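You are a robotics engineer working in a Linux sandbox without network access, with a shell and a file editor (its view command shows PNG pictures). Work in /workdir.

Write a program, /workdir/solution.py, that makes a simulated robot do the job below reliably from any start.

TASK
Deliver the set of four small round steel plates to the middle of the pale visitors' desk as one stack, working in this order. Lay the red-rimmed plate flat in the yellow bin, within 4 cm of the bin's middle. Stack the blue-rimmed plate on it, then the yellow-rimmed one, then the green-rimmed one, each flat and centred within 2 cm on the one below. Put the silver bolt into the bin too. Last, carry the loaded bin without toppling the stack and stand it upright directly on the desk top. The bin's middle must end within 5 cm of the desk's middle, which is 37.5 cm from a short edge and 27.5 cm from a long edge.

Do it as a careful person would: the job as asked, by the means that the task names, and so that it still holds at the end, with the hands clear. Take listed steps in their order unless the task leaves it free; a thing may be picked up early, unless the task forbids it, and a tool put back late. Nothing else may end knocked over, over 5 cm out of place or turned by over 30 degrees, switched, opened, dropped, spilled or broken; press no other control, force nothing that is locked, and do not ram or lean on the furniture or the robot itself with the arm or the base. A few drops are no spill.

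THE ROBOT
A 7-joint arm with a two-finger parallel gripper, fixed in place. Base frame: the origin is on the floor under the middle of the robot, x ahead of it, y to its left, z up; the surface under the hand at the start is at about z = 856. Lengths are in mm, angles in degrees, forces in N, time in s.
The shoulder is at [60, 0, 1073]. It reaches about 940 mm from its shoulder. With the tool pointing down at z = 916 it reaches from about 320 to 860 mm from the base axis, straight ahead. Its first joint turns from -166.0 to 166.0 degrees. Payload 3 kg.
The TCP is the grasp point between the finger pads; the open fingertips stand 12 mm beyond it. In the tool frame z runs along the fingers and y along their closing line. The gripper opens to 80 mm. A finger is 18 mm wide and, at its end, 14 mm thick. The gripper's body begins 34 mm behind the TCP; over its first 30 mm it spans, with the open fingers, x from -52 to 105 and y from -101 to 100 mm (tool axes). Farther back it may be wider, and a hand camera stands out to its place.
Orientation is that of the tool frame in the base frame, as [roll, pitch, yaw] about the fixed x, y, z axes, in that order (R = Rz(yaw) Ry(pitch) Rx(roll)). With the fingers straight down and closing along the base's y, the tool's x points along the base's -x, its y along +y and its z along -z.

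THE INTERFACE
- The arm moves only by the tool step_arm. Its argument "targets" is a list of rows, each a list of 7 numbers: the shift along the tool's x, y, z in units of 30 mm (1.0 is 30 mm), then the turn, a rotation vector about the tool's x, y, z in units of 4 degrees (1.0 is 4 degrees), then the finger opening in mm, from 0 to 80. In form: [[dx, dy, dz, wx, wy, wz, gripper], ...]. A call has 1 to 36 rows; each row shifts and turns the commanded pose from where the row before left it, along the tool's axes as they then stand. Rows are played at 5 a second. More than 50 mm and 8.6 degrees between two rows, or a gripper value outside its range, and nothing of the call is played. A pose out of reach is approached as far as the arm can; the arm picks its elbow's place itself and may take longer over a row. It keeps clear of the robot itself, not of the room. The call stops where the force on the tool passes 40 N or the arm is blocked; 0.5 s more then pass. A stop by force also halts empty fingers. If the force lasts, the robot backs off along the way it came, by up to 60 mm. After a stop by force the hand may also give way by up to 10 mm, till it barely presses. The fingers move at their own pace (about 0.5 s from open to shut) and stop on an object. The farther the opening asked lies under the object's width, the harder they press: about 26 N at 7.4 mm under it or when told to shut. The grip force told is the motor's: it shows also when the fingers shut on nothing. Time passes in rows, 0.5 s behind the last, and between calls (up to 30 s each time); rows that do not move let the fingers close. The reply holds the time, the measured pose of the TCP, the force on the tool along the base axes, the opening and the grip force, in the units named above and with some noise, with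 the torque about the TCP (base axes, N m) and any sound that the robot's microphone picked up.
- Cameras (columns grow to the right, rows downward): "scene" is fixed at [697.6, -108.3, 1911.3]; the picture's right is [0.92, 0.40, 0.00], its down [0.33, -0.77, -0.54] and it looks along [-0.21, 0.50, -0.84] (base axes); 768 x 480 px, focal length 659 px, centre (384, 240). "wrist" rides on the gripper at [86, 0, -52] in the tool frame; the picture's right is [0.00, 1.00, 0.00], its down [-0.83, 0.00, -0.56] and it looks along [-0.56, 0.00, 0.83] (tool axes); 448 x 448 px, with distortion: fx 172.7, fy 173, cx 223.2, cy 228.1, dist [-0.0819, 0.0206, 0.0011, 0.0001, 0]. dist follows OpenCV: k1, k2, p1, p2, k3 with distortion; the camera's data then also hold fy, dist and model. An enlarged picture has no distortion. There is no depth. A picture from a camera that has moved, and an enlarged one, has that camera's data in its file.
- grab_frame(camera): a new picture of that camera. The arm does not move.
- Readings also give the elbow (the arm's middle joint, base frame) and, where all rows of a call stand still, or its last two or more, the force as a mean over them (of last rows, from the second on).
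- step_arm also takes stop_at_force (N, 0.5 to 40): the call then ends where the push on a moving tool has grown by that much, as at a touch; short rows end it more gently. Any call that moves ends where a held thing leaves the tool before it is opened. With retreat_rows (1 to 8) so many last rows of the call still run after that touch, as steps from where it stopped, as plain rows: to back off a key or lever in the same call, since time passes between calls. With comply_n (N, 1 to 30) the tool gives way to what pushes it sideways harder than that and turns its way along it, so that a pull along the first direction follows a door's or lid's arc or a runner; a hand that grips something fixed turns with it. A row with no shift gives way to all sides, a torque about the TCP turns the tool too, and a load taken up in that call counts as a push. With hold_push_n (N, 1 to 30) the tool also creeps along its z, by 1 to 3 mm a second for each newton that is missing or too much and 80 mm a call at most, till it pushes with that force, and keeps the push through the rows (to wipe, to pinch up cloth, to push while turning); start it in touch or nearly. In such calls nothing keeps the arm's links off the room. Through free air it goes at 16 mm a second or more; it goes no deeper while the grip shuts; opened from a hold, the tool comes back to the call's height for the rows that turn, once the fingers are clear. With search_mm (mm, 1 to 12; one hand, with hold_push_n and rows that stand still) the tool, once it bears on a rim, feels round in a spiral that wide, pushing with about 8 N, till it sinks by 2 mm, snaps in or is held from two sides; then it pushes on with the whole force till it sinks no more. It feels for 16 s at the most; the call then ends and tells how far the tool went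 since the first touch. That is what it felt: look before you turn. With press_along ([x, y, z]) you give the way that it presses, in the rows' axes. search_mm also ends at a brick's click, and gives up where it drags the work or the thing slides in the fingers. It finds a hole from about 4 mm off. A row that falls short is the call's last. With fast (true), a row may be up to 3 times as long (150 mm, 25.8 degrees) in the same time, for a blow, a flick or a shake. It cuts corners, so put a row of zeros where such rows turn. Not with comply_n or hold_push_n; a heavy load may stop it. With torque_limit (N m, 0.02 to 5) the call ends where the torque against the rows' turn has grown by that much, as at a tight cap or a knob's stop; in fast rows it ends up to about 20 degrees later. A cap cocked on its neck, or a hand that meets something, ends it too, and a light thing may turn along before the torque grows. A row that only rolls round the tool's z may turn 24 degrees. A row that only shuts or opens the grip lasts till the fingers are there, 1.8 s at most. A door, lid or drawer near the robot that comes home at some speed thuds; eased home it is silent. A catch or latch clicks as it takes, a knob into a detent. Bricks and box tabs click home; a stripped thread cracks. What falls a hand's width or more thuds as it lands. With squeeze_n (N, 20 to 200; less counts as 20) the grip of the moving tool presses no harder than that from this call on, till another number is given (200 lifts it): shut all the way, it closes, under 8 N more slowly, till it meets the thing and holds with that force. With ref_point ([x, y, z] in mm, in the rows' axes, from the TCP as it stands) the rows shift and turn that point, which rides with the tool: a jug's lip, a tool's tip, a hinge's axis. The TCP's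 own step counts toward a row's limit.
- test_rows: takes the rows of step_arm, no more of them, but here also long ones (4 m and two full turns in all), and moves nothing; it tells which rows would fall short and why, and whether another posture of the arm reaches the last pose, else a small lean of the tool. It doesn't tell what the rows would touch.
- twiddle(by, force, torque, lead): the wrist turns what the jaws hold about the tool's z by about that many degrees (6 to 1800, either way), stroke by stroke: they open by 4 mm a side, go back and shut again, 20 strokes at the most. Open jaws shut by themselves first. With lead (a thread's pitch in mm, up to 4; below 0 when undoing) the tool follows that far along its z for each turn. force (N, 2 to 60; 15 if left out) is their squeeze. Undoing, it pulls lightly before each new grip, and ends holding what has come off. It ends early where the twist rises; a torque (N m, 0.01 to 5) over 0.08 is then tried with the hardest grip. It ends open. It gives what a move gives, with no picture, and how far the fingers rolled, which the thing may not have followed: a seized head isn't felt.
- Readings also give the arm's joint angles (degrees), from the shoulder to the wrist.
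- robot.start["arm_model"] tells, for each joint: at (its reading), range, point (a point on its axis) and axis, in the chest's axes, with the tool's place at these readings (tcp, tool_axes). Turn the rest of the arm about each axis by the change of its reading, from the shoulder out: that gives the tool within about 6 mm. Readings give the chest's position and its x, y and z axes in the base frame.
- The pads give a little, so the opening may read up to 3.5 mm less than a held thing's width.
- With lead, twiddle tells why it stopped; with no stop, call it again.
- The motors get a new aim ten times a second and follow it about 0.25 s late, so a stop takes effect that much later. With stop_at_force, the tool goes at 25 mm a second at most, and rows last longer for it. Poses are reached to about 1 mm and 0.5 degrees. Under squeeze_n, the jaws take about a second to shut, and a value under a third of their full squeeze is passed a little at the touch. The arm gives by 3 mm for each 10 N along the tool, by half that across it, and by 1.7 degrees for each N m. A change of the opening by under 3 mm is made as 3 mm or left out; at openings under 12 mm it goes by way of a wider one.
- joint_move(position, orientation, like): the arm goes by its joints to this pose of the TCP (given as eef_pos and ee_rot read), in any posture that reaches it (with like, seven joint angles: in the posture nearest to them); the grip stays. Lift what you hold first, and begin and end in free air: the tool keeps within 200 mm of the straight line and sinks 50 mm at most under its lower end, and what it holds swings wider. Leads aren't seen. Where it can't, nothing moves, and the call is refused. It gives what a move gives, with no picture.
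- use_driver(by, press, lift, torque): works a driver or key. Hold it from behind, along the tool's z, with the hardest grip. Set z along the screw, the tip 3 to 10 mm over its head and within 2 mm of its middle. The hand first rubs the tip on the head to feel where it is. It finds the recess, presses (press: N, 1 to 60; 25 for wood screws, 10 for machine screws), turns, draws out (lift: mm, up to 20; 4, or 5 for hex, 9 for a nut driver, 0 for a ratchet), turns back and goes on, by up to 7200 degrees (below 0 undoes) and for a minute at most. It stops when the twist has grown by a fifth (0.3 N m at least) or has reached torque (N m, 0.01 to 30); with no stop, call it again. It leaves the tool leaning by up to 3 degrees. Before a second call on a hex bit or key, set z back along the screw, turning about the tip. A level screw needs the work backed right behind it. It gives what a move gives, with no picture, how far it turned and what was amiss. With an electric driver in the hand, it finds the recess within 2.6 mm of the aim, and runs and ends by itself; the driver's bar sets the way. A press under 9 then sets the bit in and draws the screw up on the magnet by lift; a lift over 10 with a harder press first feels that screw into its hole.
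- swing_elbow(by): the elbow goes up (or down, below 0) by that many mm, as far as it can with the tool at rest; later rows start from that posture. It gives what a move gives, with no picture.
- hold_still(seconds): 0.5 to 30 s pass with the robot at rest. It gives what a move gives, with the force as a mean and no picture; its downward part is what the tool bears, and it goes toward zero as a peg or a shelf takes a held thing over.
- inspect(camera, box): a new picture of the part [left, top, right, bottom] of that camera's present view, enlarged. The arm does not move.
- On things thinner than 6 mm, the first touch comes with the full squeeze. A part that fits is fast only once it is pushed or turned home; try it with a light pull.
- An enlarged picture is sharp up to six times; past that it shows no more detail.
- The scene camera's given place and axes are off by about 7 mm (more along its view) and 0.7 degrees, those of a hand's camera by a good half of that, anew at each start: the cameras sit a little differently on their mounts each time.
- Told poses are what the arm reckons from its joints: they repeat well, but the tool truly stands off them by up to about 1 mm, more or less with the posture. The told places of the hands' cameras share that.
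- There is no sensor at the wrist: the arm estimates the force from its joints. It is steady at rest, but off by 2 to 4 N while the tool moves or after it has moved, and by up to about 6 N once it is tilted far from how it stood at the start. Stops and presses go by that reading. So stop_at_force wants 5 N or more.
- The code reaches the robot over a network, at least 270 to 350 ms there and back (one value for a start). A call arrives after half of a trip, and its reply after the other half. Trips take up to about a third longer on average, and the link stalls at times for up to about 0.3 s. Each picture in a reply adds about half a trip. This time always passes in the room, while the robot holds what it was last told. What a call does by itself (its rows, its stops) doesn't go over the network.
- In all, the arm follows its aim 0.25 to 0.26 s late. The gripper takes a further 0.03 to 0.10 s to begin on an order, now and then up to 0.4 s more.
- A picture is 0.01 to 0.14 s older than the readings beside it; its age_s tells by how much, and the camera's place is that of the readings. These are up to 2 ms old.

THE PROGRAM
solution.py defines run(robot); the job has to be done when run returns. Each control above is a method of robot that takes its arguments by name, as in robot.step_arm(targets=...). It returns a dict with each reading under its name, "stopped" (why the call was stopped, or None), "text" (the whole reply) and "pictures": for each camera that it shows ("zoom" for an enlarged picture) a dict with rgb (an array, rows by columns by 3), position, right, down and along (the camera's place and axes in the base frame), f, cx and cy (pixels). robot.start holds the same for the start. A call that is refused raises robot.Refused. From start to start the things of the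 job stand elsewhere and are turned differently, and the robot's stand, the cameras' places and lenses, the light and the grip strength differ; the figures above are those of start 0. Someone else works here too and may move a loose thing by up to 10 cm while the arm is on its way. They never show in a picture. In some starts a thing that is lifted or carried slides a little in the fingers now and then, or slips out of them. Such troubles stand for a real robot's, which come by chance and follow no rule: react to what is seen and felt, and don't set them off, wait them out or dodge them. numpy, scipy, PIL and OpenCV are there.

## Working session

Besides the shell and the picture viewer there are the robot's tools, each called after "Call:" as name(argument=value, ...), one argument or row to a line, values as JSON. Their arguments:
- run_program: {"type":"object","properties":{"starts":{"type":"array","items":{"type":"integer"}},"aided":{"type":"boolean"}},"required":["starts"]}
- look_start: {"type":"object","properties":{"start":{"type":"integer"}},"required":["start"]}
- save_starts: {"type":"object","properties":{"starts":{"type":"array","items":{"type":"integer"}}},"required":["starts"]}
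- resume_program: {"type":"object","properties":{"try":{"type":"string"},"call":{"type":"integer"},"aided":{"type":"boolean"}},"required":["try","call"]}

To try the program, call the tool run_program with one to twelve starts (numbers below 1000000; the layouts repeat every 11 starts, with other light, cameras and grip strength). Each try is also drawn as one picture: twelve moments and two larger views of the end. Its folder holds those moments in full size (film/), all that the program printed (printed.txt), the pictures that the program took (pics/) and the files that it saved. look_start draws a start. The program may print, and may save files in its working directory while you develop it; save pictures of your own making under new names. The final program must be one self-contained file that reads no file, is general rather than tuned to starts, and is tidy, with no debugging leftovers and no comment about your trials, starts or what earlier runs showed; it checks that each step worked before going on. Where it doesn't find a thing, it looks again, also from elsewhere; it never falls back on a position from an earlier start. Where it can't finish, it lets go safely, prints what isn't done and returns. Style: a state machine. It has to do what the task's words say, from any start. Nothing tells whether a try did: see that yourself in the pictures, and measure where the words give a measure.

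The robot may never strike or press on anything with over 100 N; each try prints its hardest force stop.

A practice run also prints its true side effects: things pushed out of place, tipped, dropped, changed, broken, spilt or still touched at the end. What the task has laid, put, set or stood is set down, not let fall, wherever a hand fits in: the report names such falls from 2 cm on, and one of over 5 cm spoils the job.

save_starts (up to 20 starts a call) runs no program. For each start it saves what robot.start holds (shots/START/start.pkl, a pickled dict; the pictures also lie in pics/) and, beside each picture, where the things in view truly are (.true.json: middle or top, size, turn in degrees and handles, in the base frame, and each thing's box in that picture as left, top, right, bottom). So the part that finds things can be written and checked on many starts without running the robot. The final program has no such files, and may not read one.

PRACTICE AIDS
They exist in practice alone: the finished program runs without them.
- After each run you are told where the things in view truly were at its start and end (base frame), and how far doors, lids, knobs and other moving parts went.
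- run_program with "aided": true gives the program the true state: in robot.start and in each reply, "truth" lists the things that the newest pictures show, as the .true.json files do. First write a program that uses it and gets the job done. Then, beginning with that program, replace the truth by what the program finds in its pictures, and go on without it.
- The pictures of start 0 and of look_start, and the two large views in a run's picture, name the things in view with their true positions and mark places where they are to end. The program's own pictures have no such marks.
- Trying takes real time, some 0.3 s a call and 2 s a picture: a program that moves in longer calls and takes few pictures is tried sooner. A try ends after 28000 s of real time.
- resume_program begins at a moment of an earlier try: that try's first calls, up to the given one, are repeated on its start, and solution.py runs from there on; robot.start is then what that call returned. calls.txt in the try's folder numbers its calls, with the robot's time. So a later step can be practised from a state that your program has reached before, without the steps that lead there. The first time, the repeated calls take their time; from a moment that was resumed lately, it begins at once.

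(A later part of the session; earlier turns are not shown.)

View /tmp/t.png

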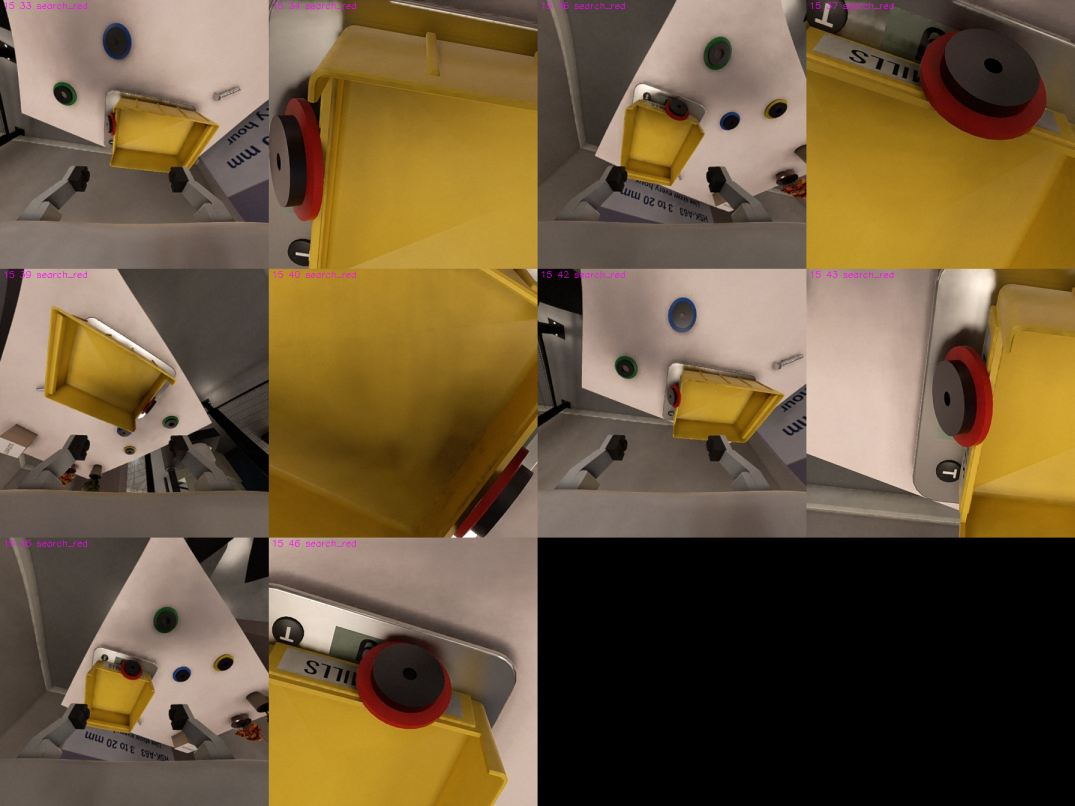

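```bash
cd /workdir; ls; cat build.sh; cat src/a_base.py src/b_see.py
```

```text
aided.py
aided2.py
aided_lib.py
boltdata.py
build.sh
dev.py
ed.py
exp1.py
exp2.py
exp3.py
exp_head.py
exp_lib.py
geo.py
harness.py
hook_drop.py
lay.py
lg.py
old
pics
pp.py
replay.py
runs
shots
show.py
solution.py
src
start0
stats.py
t1.py
t10.py
t11.py
t12.py
t2.py
t3.py
t4.py
t5.py
t6.py
t7.py
t8.py
t9.py
t_desk.py
tile.py
#!/bin/bash
# build.sh final | dev [hook]
cat src/*.py > solution.py
if [ "$1" = dev ]; then cat harness.py $2 >> solution.py; fi
python -c "import solution"; wc -l solution.py
"""Stack four steel plates in the yellow bin, add the bolt, and stand the bin at the desk's middle.

Lengths are in mm and angles in degrees, in the base frame unless said otherwise.
A pose of the hand is [x, y, z, roll, pitch, yaw].
"""
import contextlib
import copy
import itertools
from collections import Counter
from dataclasses import dataclass, replace
from enum import Enum

import cv2
import numpy as np
from scipy import ndimage
from scipy.spatial.transform import Rotation

DESK_Z = 856.0
DESK_HALF = np.array([275.0, 375.0])
TRAVEL_Z = DESK_Z + 200
COLOURS = ("red", "blue", "yellow", "green")
HUES = {"red": (0, 28), "blue": (218, 35), "yellow": (50, 28), "green": (135, 40)}   # middle and spread
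PLATE_HEIGHT, FLANGE_HEIGHT, FLANGE_RADIUS, HUB_RADIUS = 12.0, 5.0, 26.7, 20.0
THREAD_PITCH = 1.5
BIN_FLOOR, BIN_SILL, BIN_RIM, SCALE_HEIGHT = 4.0, 39.0, 70.0, 19.0
SHOULDER = np.array([60.0, 0.0, 1073.0])
WRIST_REACH = 702.0
UP = np.array([0.0, 0.0, 1.0])


# ---------------------------------------------------------------- geometry

def unit(angle):
    return np.array([np.cos(np.radians(angle)), np.sin(np.radians(angle)), 0.0])


def bearing(vector):
    return np.degrees(np.arctan2(vector[1], vector[0]))


def normalised(vectors):
    return vectors / np.linalg.norm(vectors, axis=-1, keepdims=True)


def apart(a, b):
    """Distance as seen from above."""
    return np.linalg.norm((a - b)[..., :2], axis=-1)


def at_height(point, z):
    return np.array([point[0], point[1], z])


def turned(yaw):
    return Rotation.from_euler("z", yaw, degrees=True).as_matrix()


def corners(box):
    """The eight corners of a box given as (x0, x1, y0, y1, z0, z1)."""
    return np.array(list(itertools.product(*np.reshape(box, (3, 2)))), float)


def circle(radius, z, count=32):
    return np.array([radius * unit(angle) + z * UP for angle in np.arange(count) * 360 / count])


def skin(box, step=5.0):
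    """Points spread over the faces of a box."""
    ticks = [np.linspace(a, b, int(np.ceil((b - a) / step)) + 1) for a, b in np.reshape(box, (3, 2))]
    grid = np.stack(np.meshgrid(*ticks, indexing="ij"), -1)
    outer = np.ones(grid.shape[:3], bool)
    outer[1:-1, 1:-1, 1:-1] = False
    return grid[outer]


def exits(origins, directions, boxes):
    """How far along each ray it has left the last box that it meets; 0 if it meets none."""
    low, high = (boxes.T[..., None] - origins.T[:, None]) / (directions.T[:, None] + 1e-9)
    enter, leave = np.minimum(low, high).max(0), np.maximum(low, high).min(0)
    return np.where(enter < leave, leave, 0).max(0, initial=0)


@dataclass
class Thing:
    """Where a rigid thing is: the middle of its underside and its axes (as columns)."""
    origin: np.ndarray
    axes: np.ndarray

    def at(self, points):
        return np.asarray(points, float) @ self.axes.T + self.origin

    def local(self, points):
        return (points - self.origin) @ self.axes

    @property
    def yaw(self):
        return bearing(self.axes[:, 0])

    @property
    def tilt(self):
        return np.degrees(np.arccos(min(1.0, self.axes[2, 2])))


# ---------------------------------------------------------------- shapes

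@dataclass
class Outline:
    """The look of a thing: convex parts, each with +1 if the colour lies inside it and -1 if outside."""
    colour: str
    parts: list
    lowest: float = -1.0   # borders below this height of the thing aren't trusted


@dataclass
class Kind:
    """How a small thing is handled."""
    points: np.ndarray   # its surface
    opening: float       # of the fingers, on the way to it
    release: float       # of the fingers, to let it go
    widths: tuple        # between which the fingers stop on a good grip
    tips: float          # height of the fingertips over its underside
    stages: tuple        # heights that the hand comes down to, each after a new look


FLANGE = np.vstack([circle(FLANGE_RADIUS, 0), circle(FLANGE_RADIUS, FLANGE_HEIGHT)])
HUB_TOP = circle(HUB_RADIUS, PLATE_HEIGHT)
HUB = np.vstack([circle(HUB_RADIUS, FLANGE_HEIGHT), HUB_TOP])
PLATE = Kind(np.vstack([FLANGE, HUB, circle(10, PLATE_HEIGHT, 8)]), 54, 48, (34, 42), 7.5, (60, 14, 0))
BOLT = Kind(skin((-30, 30, -9, 9, 0, 17)), 52, 16, (5, 13), 3.0, (20,))

# The bin's x runs from its low front wall to its rear wall, which has a lip on the inside.
BIN_POINTS = np.vstack([skin(box) for box in (
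    (-100, 100, 71, 75, 0, BIN_RIM), (-100, 100, -75, -71, 0, BIN_RIM), (96, 100, -75, 75, 0, BIN_RIM),
    (-100, -96, -75, 75, 0, BIN_SILL), (-100, -96, 58, 75, 0, BIN_RIM), (-100, -96, -75, -58, 0, BIN_RIM),
    (84, 96, -71, 71, 55, 63))])
SCALE_BOX = (-128, 92, -85, 85, -SCALE_HEIGHT, 0)   # under the bin, as that first stands
STACK_PLACE = (-23, 16, BIN_FLOOR)   # near the middle, where the hand fits between the walls
SIDING = (-40, -36, BIN_FLOOR)       # where the hand can take a plate beside the stack
PORCH = (-175, 12, 0)                # before the low wall
WALL_GRIP = (-18, 73, 55)            # on the wall next to the stack
WALL_WIDTHS = (1.2, 7)

OUTLINES = {colour: Outline(colour, [(FLANGE, 1), (HUB, -1), (HUB_TOP, -1)]) for colour in COLOURS}
RIMS = {colour: Outline(colour, [(FLANGE, 1)]) for colour in COLOURS}   # all that shows of a covered plate
OUTLINES["desk"] = Outline("pale", [(corners((-1, 1, -1, 1, 0, 0))[::2] * [*DESK_HALF, 0], 1)])
OUTLINES["bin"] = Outline("yellow", [
    (np.array([(x, y, top) for x, y in path] + [(0.98 * x, 0.97 * y, 0) for x, y in path]), 1) for path, top in (
        ([(-100, 62), (-100, 70), (-95, 75), (95, 75), (100, 70)], BIN_RIM),
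        ([(-100, -62), (-100, -70), (-95, -75), (95, -75), (100, -70)], BIN_RIM),
        ([(95, 75), (100, 70), (100, -70), (95, -75)], BIN_RIM),
        ([(-100, 70), (-100, -70)], BIN_SILL))], lowest=15.0)

# The hand as boxes in the tool frame.
PALM = np.reshape([(-22, 22, -102, 102, -60, -34), (-31, 31, -104, 106, -125, -60), (-52, -29, -15, 15, -83, -46),
                   (-46, 46, -90, 46, -270, -110)], (-1, 3, 2))
CAMERA = np.reshape([(84, 108, -15, 15, -80, -48), (74, 111, -15, 15, -84, -58), (28, 84, -7, 7, -100, -67)], (-1, 3, 2))
BODY_CORNERS = np.vstack([corners(box) for box in (*PALM, *CAMERA)])


def finger_boxes(gap):
    boxes = []
    for half_width, inner, outer, z0, z1 in ((9.5, 0, 14, -6, 12), (10, 4, 20, -14, -6), (11, 8, 26, -34, -14)):
        inner, outer = gap / 2 + inner, gap / 2 + outer
        boxes += [(-half_width, half_width, inner, outer, z0, z1), (-half_width, half_width, -outer, -inner, z0, z1)]
    return np.reshape(boxes, (-1, 3, 2))


def hand_boxes(gap):
    return np.vstack([PALM, CAMERA, finger_boxes(gap)])


def kind_of(name):
    return BOLT if name == "bolt" else PLATE


# ---------------------------------------------------------------- pictures

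class Calibration:
    """What is learnt about a camera: its error on the mount and its colour cast."""

    def __init__(self):
        self.mount = np.zeros(6)
        self.gains = np.ones(3, np.float32)


class View:
    """One picture with the camera that took it; the hand is left out of it."""

    def __init__(self, picture, calibration, tool=None, gap=None):
        self.picture, self.calibration = picture, calibration
        self.focal = picture["f"]
        self.matrix = np.array([[picture["f"], 0, picture["cx"] - 0.5],
                                [0, picture.get("fy", picture["f"]), picture["cy"] - 0.5], [0, 0, 1]])
        self.distortion = np.array(picture.get("dist", [0] * 5), float)
        self.told_axes = np.array([picture["right"], picture["down"], picture["along"]], float).T
        self.rgb = cv2.GaussianBlur(picture["rgb"].astype(np.float32), (0, 0), 0.7 if self.focal < 300 else 1.2)
        self.clear = np.ones(self.rgb.shape[:2], bool) if tool is None else ~self._hand_pixels(tool, gap)
        self.borders = {}

    @property
    def position(self):
        return self.picture["position"] + self.told_axes @ self.calibration.mount[:3]

    @property
    def axes(self):
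        return self.told_axes @ Rotation.from_rotvec(self.calibration.mount[3:]).as_matrix()

    def directions(self, pixels):
        """Unit rays through pixels, in the camera's frame."""
        flat = cv2.undistortPointsIter(np.reshape(pixels, (-1, 1, 2)).astype(float), self.matrix, self.distortion,
                                       None, None, (cv2.TERM_CRITERIA_COUNT, 12, 0))[:, 0]
        return normalised(np.c_[flat, np.ones(len(flat))])

    def pixels(self, points):
        """Where points appear; those behind the camera get a place far outside the picture."""
        x, y, depth = np.moveaxis((points - self.position) @ self.axes, -1, 0)
        x, y = x / np.maximum(depth, 1), y / np.maximum(depth, 1)
        k1, k2, p1, p2, k3 = self.distortion
        r2 = np.minimum(x * x + y * y, 6)
        radial = 1 + r2 * (k1 + r2 * (k2 + r2 * k3))
        bent = np.stack([x * radial + 2 * p1 * x * y + p2 * (r2 + 2 * x * x),
                         y * radial + 2 * p2 * x * y + p1 * (r2 + 2 * y * y)], -1)
        bent[(depth <= 1) | (r2 >= 6)] = -9
        return bent * np.diag(self.matrix)[:2] + self.matrix[:2, 2]

    def sample(self, layer, points):
        """A layer of the picture at a 2D array of points, and 1 where those points are in clear view."""
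        where = self.pixels(points).astype(np.float32)
        seen = cv2.remap(self.clear.astype(np.float32), where, None, cv2.INTER_NEAREST)
        return cv2.remap(layer.astype(np.float32), where, None, cv2.INTER_LINEAR), seen

    def without(self, points):
        """The same view, less the pixels that these points cover."""
        clear = self.clear.astype(np.uint8)
        radii = 5 * self.focal / np.linalg.norm(points - self.position, axis=1)
        for (column, row), radius in zip(self.pixels(points), radii):
            cv2.circle(clear, (round(column), round(row)), round(radius), 0, -1)
        view = copy.copy(self)
        view.clear, view.borders = clear > 0, {}
        return view

    def _hand_pixels(self, tool, gap):
        height, width = self.rgb.shape[:2]
        grid = np.stack(np.meshgrid(np.arange(1.5, width, 4), np.arange(1.5, height, 4)), -1)
        rays = self.directions(grid) @ self.axes.T @ tool.axes
        hidden = exits(tool.local(self.position[None]), rays, np.vstack([PALM, finger_boxes(gap)]) + [-3, 3]) > 0
        return cv2.resize(hidden.reshape(grid.shape[:2]).astype(np.float32), (width, height)) > 0.1

    def balanced(self):
        gains = self.calibration.gains
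        return np.minimum(self.rgb * gains, 255 * gains.min())

    def colour(self, name):
        """A layer that is above zero where the picture has that colour."""
        rgb = self.balanced()
        hue, spread = np.radians(HUES[name])
        phases = np.radians([0, 120, 240]) - hue
        along, across = rgb @ np.cos(phases), rgb @ np.sin(phases)
        return (along - np.abs(across) / np.tan(spread) - 0.12 * rgb.max(2) - 3).astype(np.float32)

    def paleness(self):
        """The darkest channel, as a share of the brightest large surface in view."""
        grey = self.balanced().min(2)
        return grey / np.percentile(grey[self.clear], 96)

    def edges(self, name):
        """Rays to the border of a colour (or of 'pale' things), and the directions that lead out of it."""
        if name not in self.borders:
            layer = self.paleness() if name == "pale" else self.colour(name)
            high, low = cv2.dilate(layer, np.ones((5, 5))), cv2.erode(layer, np.ones((5, 5)))
            usable = self.clear & ((high > 0.6) & (low < 0.8 * high) if name == "pale" else (high > 3) & (low < 0))
            slope = np.gradient(cv2.GaussianBlur(layer, (0, 0), 1.0))
            layer, found = layer - (high + low) / 2, []
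            for down, right in ((0, 1), (1, 0)):
                beyond = np.roll(layer, (-down, -right), (0, 1))
                row, col = np.nonzero(((layer * beyond < 0) & usable)[:-1, :-1])
                share = layer[row, col] / (layer - beyond)[row, col]
                found.append(np.c_[col + right * share, row + down * share, slope[1][row, col], slope[0][row, col]])
            found = np.vstack(found + [[0, 0, 1, 0]])
            rays = self.directions(found[:, :2])
            outward = self.directions(found[:, :2] - normalised(found[:, 2:] + 1e-9)) - rays
            self.borders[name] = rays, normalised(outward)
        rays, outward = self.borders[name]
        return rays @ self.axes.T, outward @ self.axes.T


def match_outline(view, thing, outline, gate):
    """Pair the colour's border with the thing's outline.

    Gives, for each pair within the gate, the gap (as an angle), the outline's normal, the point on the outline
    (from the camera) and the number of the outline's edge.
    """
    rays, outward = view.edges(outline.colour)
    middle = thing.origin - view.position
    distance = np.linalg.norm(middle)
    size = max(np.linalg.norm(part, axis=1).max() for part, _ in outline.parts) + gate
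    if size < distance:
        near = rays @ middle > np.sqrt(distance ** 2 - size ** 2)
        rays, outward = rays[near], outward[near]
    best = np.full(len(rays), gate / distance + 0.7 / view.focal)
    gaps, normals, points, numbers = np.zeros(len(rays)), 0 * rays, 0 * rays, np.full(len(rays), -1)
    for index, (part, sign) in enumerate(outline.parts):
        hull = thing.at(part) - view.position
        ring = cv2.convexHull((hull[:, :2] / np.maximum(-hull[:, 2:], 1)).astype(np.float32), returnPoints=False)[:, 0]
        start, along = hull[ring], hull[np.roll(ring, -1)] - hull[ring]
        normal = normalised(np.cross(start, along))
        normal *= -np.sign(normal @ hull.mean(0))[:, None]
        edge = (rays @ normal.T).argmax(1)
        normal, start, along = normal[edge], start[edge], along[edge]
        gap = (rays * normal).sum(1)
        better = (np.abs(gap) < best) & (sign * (outward * normal).sum(1) > 0.75)
        across = np.cross(rays, normal)
        share = np.clip(-(start * across).sum(1) / ((along * across).sum(1) + 1e-9), 0, 1)
        best[better], gaps[better], normals[better] = np.abs(gap[better]), gap[better], normal[better]
        points[better], numbers[better] = (start + share[:, None] * along)[better], 100 * index + ring[edge[better]]
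    paired = (numbers >= 0) & (thing.local(points + view.position)[:, 2] > outline.lowest)
    return gaps[paired], normals[paired], points[paired], numbers[paired]


def fit_outlines(views, models, gates, calibrate=False):
    """Move things till their outlines lie on the colour borders in all views.

    A model is (thing, outline, freedom); freedom tells how far its shift and its turn, about the base
    axes, are expected to change. With calibrate, the camera's mount is corrected along with them.
    """
    freedom = np.concatenate([np.r_[f[:3], np.radians(f[3:])] for *_, f in models]
                             + [np.r_[[4.0] * 3, [0.01] * 3] * calibrate])
    total = np.zeros(len(freedom))
    for gate in gates:
        normal_matrix, pull = np.eye(len(freedom)), -total
        for view, (index, (thing, outline, _)) in itertools.product(views, enumerate(models)):
            gaps, normals, points, _ = match_outline(view, thing, outline, gate)
            ranges = np.linalg.norm(points, axis=1, keepdims=True)
            rows = np.zeros((len(gaps), len(freedom)))
            lever = points + view.position - thing.origin
            rows[:, 6 * index:6 * index + 6] = np.c_[normals, np.cross(lever, normals)] / ranges
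            rows[:, -6:] = -np.c_[normals @ view.told_axes, np.cross(points, normals) @ view.axes] / ranges
            rows *= freedom
            noise = 0.5 / view.focal + 0.3 / ranges[:, 0]
            tolerance = 0.4 * gate / ranges[:, 0] + 0.3 / view.focal
            weights = min(1, 60 / max(len(gaps), 1)) / noise ** 2 / (1 + (gaps / tolerance) ** 2)
            normal_matrix += rows.T @ (rows * weights[:, None])
            pull = pull + rows.T @ (gaps * weights)
        step = np.linalg.solve(normal_matrix, pull)
        total += step
        *moves, mount = (step * freedom).reshape(-1, 6)
        for (thing, *_), move in zip(models, moves):
            thing.origin = thing.origin + move[:3]
            thing.axes = Rotation.from_rotvec(move[3:]).as_matrix() @ thing.axes
        views[0].calibration.mount += mount


def plan_grid(frame, half, step, z):
    """Points of a level grid at height z, around a frame's origin and along its axes."""
    ticks = [np.arange(-h, h + step / 2, step) for h in half]
    x, y = np.meshgrid(*ticks, indexing="ij")
    grid = x[..., None] * unit(frame.yaw) + y[..., None] * unit(frame.yaw + 90) + frame.origin
    grid[..., 2] = z
    return grid


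def bar_kernel(length, width, angle, step):
    """A rectangle turned by an angle, as a filter on a plan grid."""
    reach = int(np.hypot(length, width) / 2 / step) + 1
    x, y = np.mgrid[-reach:reach + 1, -reach:reach + 1] * step
    cos, sin = unit(angle)[:2]
    inside = np.minimum(length / 2 - np.abs(x * cos + y * sin), width / 2 - np.abs(y * cos - x * sin))
    return np.clip(inside / step + 0.5, 0, 1).astype(np.float32)


def filtered(layer, kernel):
    return cv2.filter2D(layer, -1, kernel, borderType=cv2.BORDER_CONSTANT)


def peak(layer):
    return np.unravel_index(layer.argmax(), layer.shape)


def best_rectangle(evidence, grid, size, step):
    """The place and turn of a rectangle that covers the most evidence."""
    scores = np.array([filtered(evidence, bar_kernel(*size, angle, step)) for angle in range(0, 180, 2)])
    turn, *cell = peak(scores)
    return grid[tuple(cell)].copy(), 2.0 * turn + bearing(grid[1, 0] - grid[0, 0]), scores.max() * step ** 2 / np.prod(size)
```

```bash
cd /workdir; cat src/c_find.py src/d_arm.py
```

```text
# ---------------------------------------------------------------- finding things

ON_LEVEL = np.array([20, 20, 0, 0, 0, 0.0])
UPRIGHT = np.array([30, 30, 0, 0, 0, 6.0])
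ANYHOW = np.array([20, 20, 10, 25, 25, 0.0])


def find_desk(views):
    """The desk top, roughly; its x axis points away from the robot, across the short way."""
    grid = plan_grid(Thing(SHOULDER, np.eye(3)), (1200, 1200), 12, DESK_Z)
    evidence = np.zeros(grid.shape[:2], np.float32)
    for view in views:
        layer = np.where(view.paleness() > 0.72, 1, np.where(view.colour("yellow") > 0, 0.3, -0.4))
        evidence += np.prod(view.sample(layer, grid), 0) / len(views)
    origin, yaw, score = best_rectangle(evidence, grid, 2 * DESK_HALF, 12)
    if score < 0.2:
        return None
    return Thing(origin, turned(yaw if unit(yaw) @ (origin - SHOULDER) > 0 else yaw + 180))


def balance_colours(views, desk):
    """Take the colour cast out, so that the desk top is grey."""
    grid = plan_grid(desk, DESK_HALF - 20, 10, DESK_Z)
    colours = []
    for view in views:
        rgb, seen = view.sample(view.rgb, grid)
        colours.append(rgb[(seen > 0) & (rgb.max(2) < 245) & (rgb.min(2) > 0.55 * np.median(rgb[seen > 0]))])
        view.borders.clear()
    colours = np.vstack(colours)
    views[0].calibration.gains = np.median(colours[:, 1:2] / colours, 0)


def fit_bin(views, guess, freedom):
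    """The bin near a guess, and how many points of the yellow border bear it out."""
    tray = replace(guess)
    fit_outlines(views, [(tray, OUTLINES["bin"], freedom)], (20, 15, 10, 8, 5, 4, 3, 2, 2))
    return tray, sum(len(match_outline(view, tray, OUTLINES["bin"], 1.5)[0]) for view in views)


def find_bin(views, desk):
    grid = plan_grid(desk, DESK_HALF + 60, 6, DESK_Z + 40)
    samples = np.array([view.sample(view.colour("yellow") > 0, grid) for view in views])
    share = samples.prod(1).sum(0) / np.maximum(samples[:, 1].sum(0), 1)
    origin, yaw, _ = best_rectangle(share ** 2 - 0.5, grid, (200, 150), 6)
    fits = [fit_bin(views, Thing(origin - 30 * UP, turned(yaw + turn)), np.array([20, 20, 10, 2, 2, 10]))
            for turn in (0, 90, 180, 270)]
    tray, support = max(fits, key=lambda fit: fit[1])
    return tray if support > 400 else None


def ring_kernel(inner, outer, step):
    x, y = np.mgrid[-44:45:step, -44:45:step]
    ring = ((np.hypot(x, y) >= inner) & (np.hypot(x, y) <= outer)).astype(np.float32)
    return ring / ring.sum()


def best_places(scores, grid, least, count):
    """The highest peaks of a score, well apart from each other."""
    places = []
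    while len(places) < count and scores.max() > least:
        places.append(grid[peak(scores)])
        scores = np.where(apart(grid, places[-1]) < 30, 0, scores)
    return places


def fit_plate(views, colour, guess, freedom, covered=False):
    """The plate near a guess, and how many edges of its outline lie on its colour's border."""
    plate, outline = replace(guess), (RIMS if covered else OUTLINES)[colour]
    fit_outlines(views, [(plate, outline, ON_LEVEL)], (9, 6, 4))
    fit_outlines(views, [(plate, outline, freedom)], (5, 4, 3, 2, 2, 1.5, 1.5))
    return plate, sum(len(set(match_outline(view, plate, outline, 1.0)[3])) for view in views)


def find_plate(views, colour, frame, half, levels, freedom):
    """The best ring of that colour round a hub without it, in an area and on one of some levels."""
    kernel = ring_kernel(20, 28, 2) - ring_kernel(0, 14, 2) - 0.3 * ring_kernel(36, 44, 2)
    grids = np.array([plan_grid(frame, half, 2, level + 7) for level in levels])
    scores = np.zeros(grids.shape[:3], np.float32)
    for view in views:
        mask = view.colour(colour) > 0
        for score, grid in zip(scores, grids):
            score += np.maximum(filtered(np.prod(view.sample(mask, grid), 0), kernel), -0.1)
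    fits = [fit_plate(views, colour, Thing(place - 7 * UP, np.eye(3)), freedom)
            for place in best_places(scores, grids, 0.12, 3)]
    plate, support = max(fits, key=lambda fit: fit[1], default=(None, 0))
    return plate if support >= 25 + 5 * len(views) else None


def bolt_guesses(views, desk, level):
    """The likeliest places for a small bar that stands out from plain ground."""
    step = 2.5
    grid = plan_grid(desk, DESK_HALF - 8, step, level + 6)
    contrasts = []
    for view in views:
        pale, seen = view.sample(view.paleness(), grid)
        grey = np.clip(200 + 80 * np.log(pale + 0.1), 0, 255).astype(np.uint8)
        contrasts.append(seen * np.clip((np.abs(grey - cv2.medianBlur(grey, 15).astype(np.float32)) - 2) / 10, 0, 1))
    contrast = np.sort(contrasts, 0)[-3:-1].mean(0)
    scores = np.zeros_like(contrast)
    for angle in range(0, 180, 15):
        bar, near, far = (bar_kernel(*size, angle, step) for size in ((58, 11), (62, 22), (80, 40)))
        around = (filtered(contrast, far) - filtered(contrast, near)) / (far.sum() - near.sum())
        scores = np.maximum(scores, filtered(contrast, bar / bar.sum()) - 1.5 * around)
    return [place - 6 * UP for place in best_places(scores, grid, 0.15, 4)]


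def ripples(grey, step, pitch):
    """How strongly a plan picture ripples at a pitch, for each of twelve directions."""
    spectrum = np.fft.fft2(grey)
    x, y = np.meshgrid(*(np.fft.fftfreq(count, step) for count in grey.shape), indexing="ij")
    bands = (np.exp(-((x - u) ** 2 + (y - v) ** 2) / (2 * 0.1 ** 2)) for u, v, _ in circle(1 / pitch, 0, 24)[:12])
    return 2 * np.abs([np.fft.ifft2(spectrum * band) for band in bands])


def fit_bolt(view, guess):
    """The bolt near a guess, told by the pitch of its thread in an enlarged picture."""
    step = 0.4
    grid = plan_grid(Thing(guess, np.eye(3)), (63.8, 63.8), step, guess[2] + 9)
    brightness = np.log(view.picture["rgb"].mean(2) + 25)
    grey, seen = view.sample(brightness, grid)
    grey -= cv2.GaussianBlur(grey, (0, 0), 3)
    ripple = np.max(ripples(grey, step, THREAD_PITCH) - 1.3 * ripples(grey, step, 2 * THREAD_PITCH), 0)
    thread = np.clip((ripple * cv2.erode(seen, np.ones((7, 7))) - 0.004) / 0.008, 0, 1).astype(np.float32)[::2, ::2]
    scores = []
    for angle in range(0, 180, 3):
        bar, around = bar_kernel(50, 10, angle, 2 * step), bar_kernel(62, 22, angle, 2 * step)
        scores.append((3 * filtered(thread, bar) - filtered(thread, around)) / (2 * bar.sum()))
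    if np.max(scores) < 0.4:
        return None
    turn, *cell = peak(np.array(scores))
    shank = Thing(grid[::2, ::2][tuple(cell)] - 9 * UP, turned(3.0 * turn))
    grey, seen = view.sample(cv2.GaussianBlur(brightness, (0, 0), 1.2), plan_grid(shank, (36, 11), 0.5, guess[2] + 9))
    edges = np.hypot(*np.gradient(grey)) * cv2.erode(seen, np.ones((5, 5)))
    head_side = np.sign(edges[-18:].sum() - edges[:18].sum())
    return Thing(shank.at([4.5 * head_side, 0, 0]), shank.axes)


def find_clutter(views, desk, known):
    """Points on whatever stands on the desk beside the known points.

    That is the space through which no view sees the bare top and, since a pale lid looks like the top,
    also each upright side that two views see.
    """
    step, half, bare, unknown, covered = 5, DESK_HALF - 10, 0, 1, 2
    grid = plan_grid(desk, half, step, DESK_Z)
    voxels = grid + np.arange(0, 170, step)[:, None, None, None] * UP
    sights = []
    for view in views:
        pale, seen = view.sample(view.paleness(), grid)
        yellow, _ = view.sample(view.colour("yellow"), grid)
        sight = np.where((seen == 0) | (yellow > 10), unknown, np.where(pale > 0.55, bare, covered))
        rays = voxels - view.position
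        cells = (desk.local(view.position + rays * (DESK_Z - view.position[2]) / rays[..., 2:])[..., :2] + half) / step
        sights.append(ndimage.map_coordinates(sight, np.moveaxis(cells, -1, 0), order=0, cval=unknown))
    sights = np.array(sights)
    free = np.ones(grid.shape[:2], bool)
    free[tuple(np.clip((desk.local(known)[:, :2] + half) / step, 0, 2 * half / step).round().astype(int).T)] = False
    sides = (np.cumprod(sights == covered, 1).sum(0) >= 2) & (ndimage.distance_transform_edt(free) * step > 20)
    hull = (sights != bare).all(0)
    feet = ndimage.binary_opening(hull[0] & sides[0], np.ones((5, 5)))
    solid = sides | ndimage.binary_propagation(sides, mask=hull & (ndimage.distance_transform_edt(~feet) * step <= 25))
    points = voxels[solid & ~ndimage.binary_erosion(solid)] + step * UP
    return points[points[:, 2] > DESK_Z + 30]


# ---------------------------------------------------------------- the arm

class Trouble(Exception):
    """A move didn't end as planned."""


class Touched(Trouble):
    """The hand met something."""


class Slipped(Trouble):
    """What the hand held has left it."""


def twist(pose):
    """About where the last joint stands."""
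    return bearing(pose[:3] - SHOULDER) + 180 - pose[5]


def hand_pose(point, yaw, pitch=0.0, roll=180.0):
    """A pose whose yaw is counted the way that the last joint can turn."""
    pose = np.array([*point, roll % 360, pitch, yaw], float)
    pose[5] += 360 * round((twist(pose) + 46) / 360)
    return pose


def shifted(pose, shift):
    return pose + np.r_[shift, 0, 0, 0]


def tool_frame(pose):
    return Thing(pose[:3], Rotation.from_euler("xyz", pose[3:], degrees=True).as_matrix())


def wrist_centre(pose):
    along = tool_frame(pose).axes[:, 2]
    top = pose[:3] - 207 * along
    outward = top - SHOULDER
    return top - 88 * normalised(outward - along * (outward @ along))


def overreach(pose):
    return np.linalg.norm(wrist_centre(pose) - SHOULDER) - WRIST_REACH


def in_reach(pose):
    return -192 < twist(pose) < 100 and overreach(pose) < 0 and apart(pose[:3], SHOULDER) > 290


def pulled_in(pose):
    """The pose, drawn toward the robot as far as its reach demands."""
    while overreach(pose) > 0:
        pose = shifted(pose, -(overreach(pose) + 0.5) * unit(bearing(pose[:3] - SHOULDER)))
    return pose


def between(poses, step, turn):
    """Poses along a path, no more than a step and a turn apart."""
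    way = [poses[0]]
    for start, end in zip(poses, poses[1:]):
        count = int(np.ceil(max(1, np.linalg.norm((end - start)[:3]) / step, np.abs(end - start)[3:].sum() / turn)))
        way += list(np.linspace(start, end, count + 1)[1:])
    return np.array(way)


def grip_pose(kind, thing, yaw, lean):
    """The hand on a thing, leaning about the fingers' closing line; it tilts as the thing does."""
    normal = thing.axes[:, 2]
    tilt = Rotation.from_rotvec(normalised(np.cross(UP, normal) + 1e-9) * thing.tilt, degrees=True)
    roll, pitch, yaw = (tilt * Rotation.from_euler("xyz", [180, lean, yaw], degrees=True)).as_euler("xyz", degrees=True)
    height = kind.tips + unit(abs(lean)) @ [12, 9.5, 0]
    return hand_pose(thing.origin + height * normal, yaw, pitch, roll)


class Arm:
    """Moves the hand through poses, and takes pictures with its camera."""

    def __init__(self, robot):
        self.robot, self.reading, self.opening = robot, robot.start, 80
        self.calibration = Calibration()

    @property
    def pose(self):
        roll, pitch, yaw = self.reading["ee_rot"]
        return hand_pose(self.reading["eef_pos"], yaw, pitch, roll)

    @property
    def gap(self):
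        return self.reading["finger_gap"]

    def play(self, rows, **options):
        for first in range(0, len(rows), 36):
            try:
                self.reading = self.robot.step_arm(targets=np.array(rows[first:first + 36], float).tolist(), **options)
            except self.robot.Refused as refusal:
                raise Trouble(str(refusal))
            stopped = self.reading["stopped"]
            if stopped:
                raise (Slipped if "left the tool" in stopped else Touched)(stopped)

    def move(self, *poses, opening=None, step=45.0, turn=8.0, **options):
        self.opening = self.opening if opening is None else opening
        way = between([self.pose, *poses], step, turn)
        way = between([way[0], *map(pulled_in, way[1:])], 49, 8.5)
        frames = [tool_frame(pose) for pose in way]
        self.play([[*a.local(b.origin) / 30, *Rotation.from_matrix(a.axes.T @ b.axes).as_rotvec(degrees=True) / 4,
                    self.opening] for a, b in zip(frames, frames[1:])], **options)
        if np.abs(self.pose - way[-1]).max() > 8:
            raise Trouble("the arm fell short of its aim")

    def feel_to(self, pose, slack):
        """Go gently to a pose; a touch within the slack of it is no trouble."""
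        try:
            self.move(pose, step=4, stop_at_force=8)
        except Touched:
            if np.linalg.norm((self.pose - pose)[:3]) > slack:
                raise

    def set_fingers(self, opening):
        self.opening = opening
        self.play([[0, 0, 0, 0, 0, 0, opening]])

    def rise(self):
        if self.pose[2] < TRAVEL_Z - 5:
            self.move(shifted(self.pose, (TRAVEL_Z - self.pose[2]) * UP), step=30)

    def travel(self, pose):
        """Go with the empty hand to a pose that is clear of everything on the desk."""
        self.rise()
        self.move(pose, opening=80)
        if abs(self.reading["joint angles"][2]) > 35:
            self.centre_elbow()

    def centre_elbow(self):
        """Bring the elbow back over the line from the shoulder to the hand, which keeps its pose."""
        pose, joints = self.pose, self.reading["joint angles"]
        like = [float(bearing(pose[:3] - SHOULDER)), joints[1], 0, joints[3], 0, joints[5], float(twist(pose))]
        with contextlib.suppress(self.robot.Refused):
            self.reading = self.robot.joint_move(position=self.reading["eef_pos"], orientation=self.reading["ee_rot"],
                                                 like=like)

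    def wipe(self, shift):
        """Press on what the fingertips touch, and slide them along."""
        count = int(np.linalg.norm(shift) / 2.5) + 1
        still = [0, 0, 0, 0, 0, 0, self.opening]
        self.play([still] * 4 + [[*shift @ tool_frame(self.pose).axes / 30 / count, *still[3:]]] * count, hold_push_n=8)

    def view(self, picture):
        return View(picture, self.calibration, tool_frame(self.pose), self.gap)

    def look(self):
        return self.view(self.robot.grab_frame(camera="wrist")["pictures"]["wrist"])

    def look_closely(self, point):
        """The whole picture, and the part round a point enlarged."""
        whole = self.look()
        half = int(np.clip(70 * whole.focal / np.linalg.norm(point - whole.position), 38, 120))
        middle = np.clip(whole.pixels(point[None])[0], half, np.array(whole.rgb.shape[1::-1]) - half).astype(int)
        reply = self.robot.inspect(camera="wrist", box=np.r_[middle - half, middle + half].tolist())
        return [whole, self.view(reply["pictures"]["zoom"])]


# ---------------------------------------------------------------- planning

class Room:
    """What the hand has to keep clear of: the desk top, points on the things on it, and the space behind it."""

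    def __init__(self, desk, points):
        self.desk, self.points = desk, points[np.argsort(-points[:, 2])]
        self.tops = self.points[np.unique(self.points[:, :2] // 5, axis=0, return_index=True)[1]]

    def clearance(self, pose, boxes):
        tool = tool_frame(pose)
        points = self.points[(apart(self.points, pose[:3]) < 200) & (self.points[:, 2] > pose[2] - 45)]
        local, (low, high) = tool.local(points).T[:, None], boxes.T[..., None]
        outside = np.maximum(low - local, local - high)
        distances = np.sqrt((np.maximum(outside, 0) ** 2).sum(0)) + np.minimum(outside.max(0), 0)
        body = self.desk.local(tool.at(BODY_CORNERS))
        return min(distances.min(initial=99), np.linalg.norm(points - wrist_centre(pose), axis=1).min(initial=199) - 55,
                   body[:, 2].min(), DESK_HALF[0] + 50 - body[:, 0].max())

    def choose(self, options, boxes, wanted=14.0):
        """Of options (cost, pose, ...), the best one that the hand can come down to, or None."""
        best, best_cost = None, np.inf
        for option in sorted(options, key=lambda option: option[0]):
            cost, pose = option[:2]
            if cost >= best_cost:
                break
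            if not in_reach(pose) or not in_reach(shifted(pose, 60 * UP)):
                continue
            clear = wanted
            for height in (0, 20, 45):
                if clear > 0 and cost + wanted - clear < best_cost:
                    clear = min(clear, self.clearance(shifted(pose, height * UP), boxes))
            cost += wanted - clear + 8 * max(0, 6 - clear)
            if clear > 0 and cost < best_cost:
                best, best_cost = option, cost
        return best

    def lowest(self, pose, boxes, margin=10.0):
        """The least height of a pose at which the boxes pass over everything."""
        tool, boxes = tool_frame(pose), boxes + [-margin, margin]
        tool.origin = tool.origin + (DESK_Z - tool.at(corners(boxes[-1]))[:, 2].min()) * UP
        tops = tool.local(self.tops[apart(self.tops, tool.origin - 70 * tool.axes[:, 2]) < 160])
        return tool.origin[2] + exits(tops, -tool.axes[2:], boxes).max(initial=0)

    def route(self, start, goal, boxes, porch=None):
        """A low way for a load, the last of the boxes, from over one pose to over another.

        It may bend round what is in the way, and may come in by a porch, where the hand has done turning.
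        """
        def along(*stops):
            way = between(stops, 12.5, 4)
            heights = np.array([self.lowest(pose, boxes) for pose in way])
            heights[[0, -1]] = np.maximum(heights[[0, -1]], [start[2] + 10, goal[2] + 10])
            heights, index = ndimage.maximum_filter1d(heights, 3), np.arange(len(way))
            way[:, 2] = (heights - 15 * np.abs(index[:, None] - index)).max(1)
            return way

        last = [goal] if porch is None else [np.r_[porch[:2], goal[2:]], goal]
        bends = [shifted((start + last[0]) / 2, length * unit(angle)) for length in (60, 120) for angle in range(0, 360, 45)]
        ways = [along(start, goal), along(start, *last)]
        ways += [along(start, bend, *last) for bend in bends if (np.abs(self.desk.local(bend[:3]))[:2] < DESK_HALF - 50).all()]
        way = min(ways, key=lambda way: np.sum((way[:, 2] - DESK_Z - 10) ** 2))
        return [*way[:-1:2], way[-1]]
```

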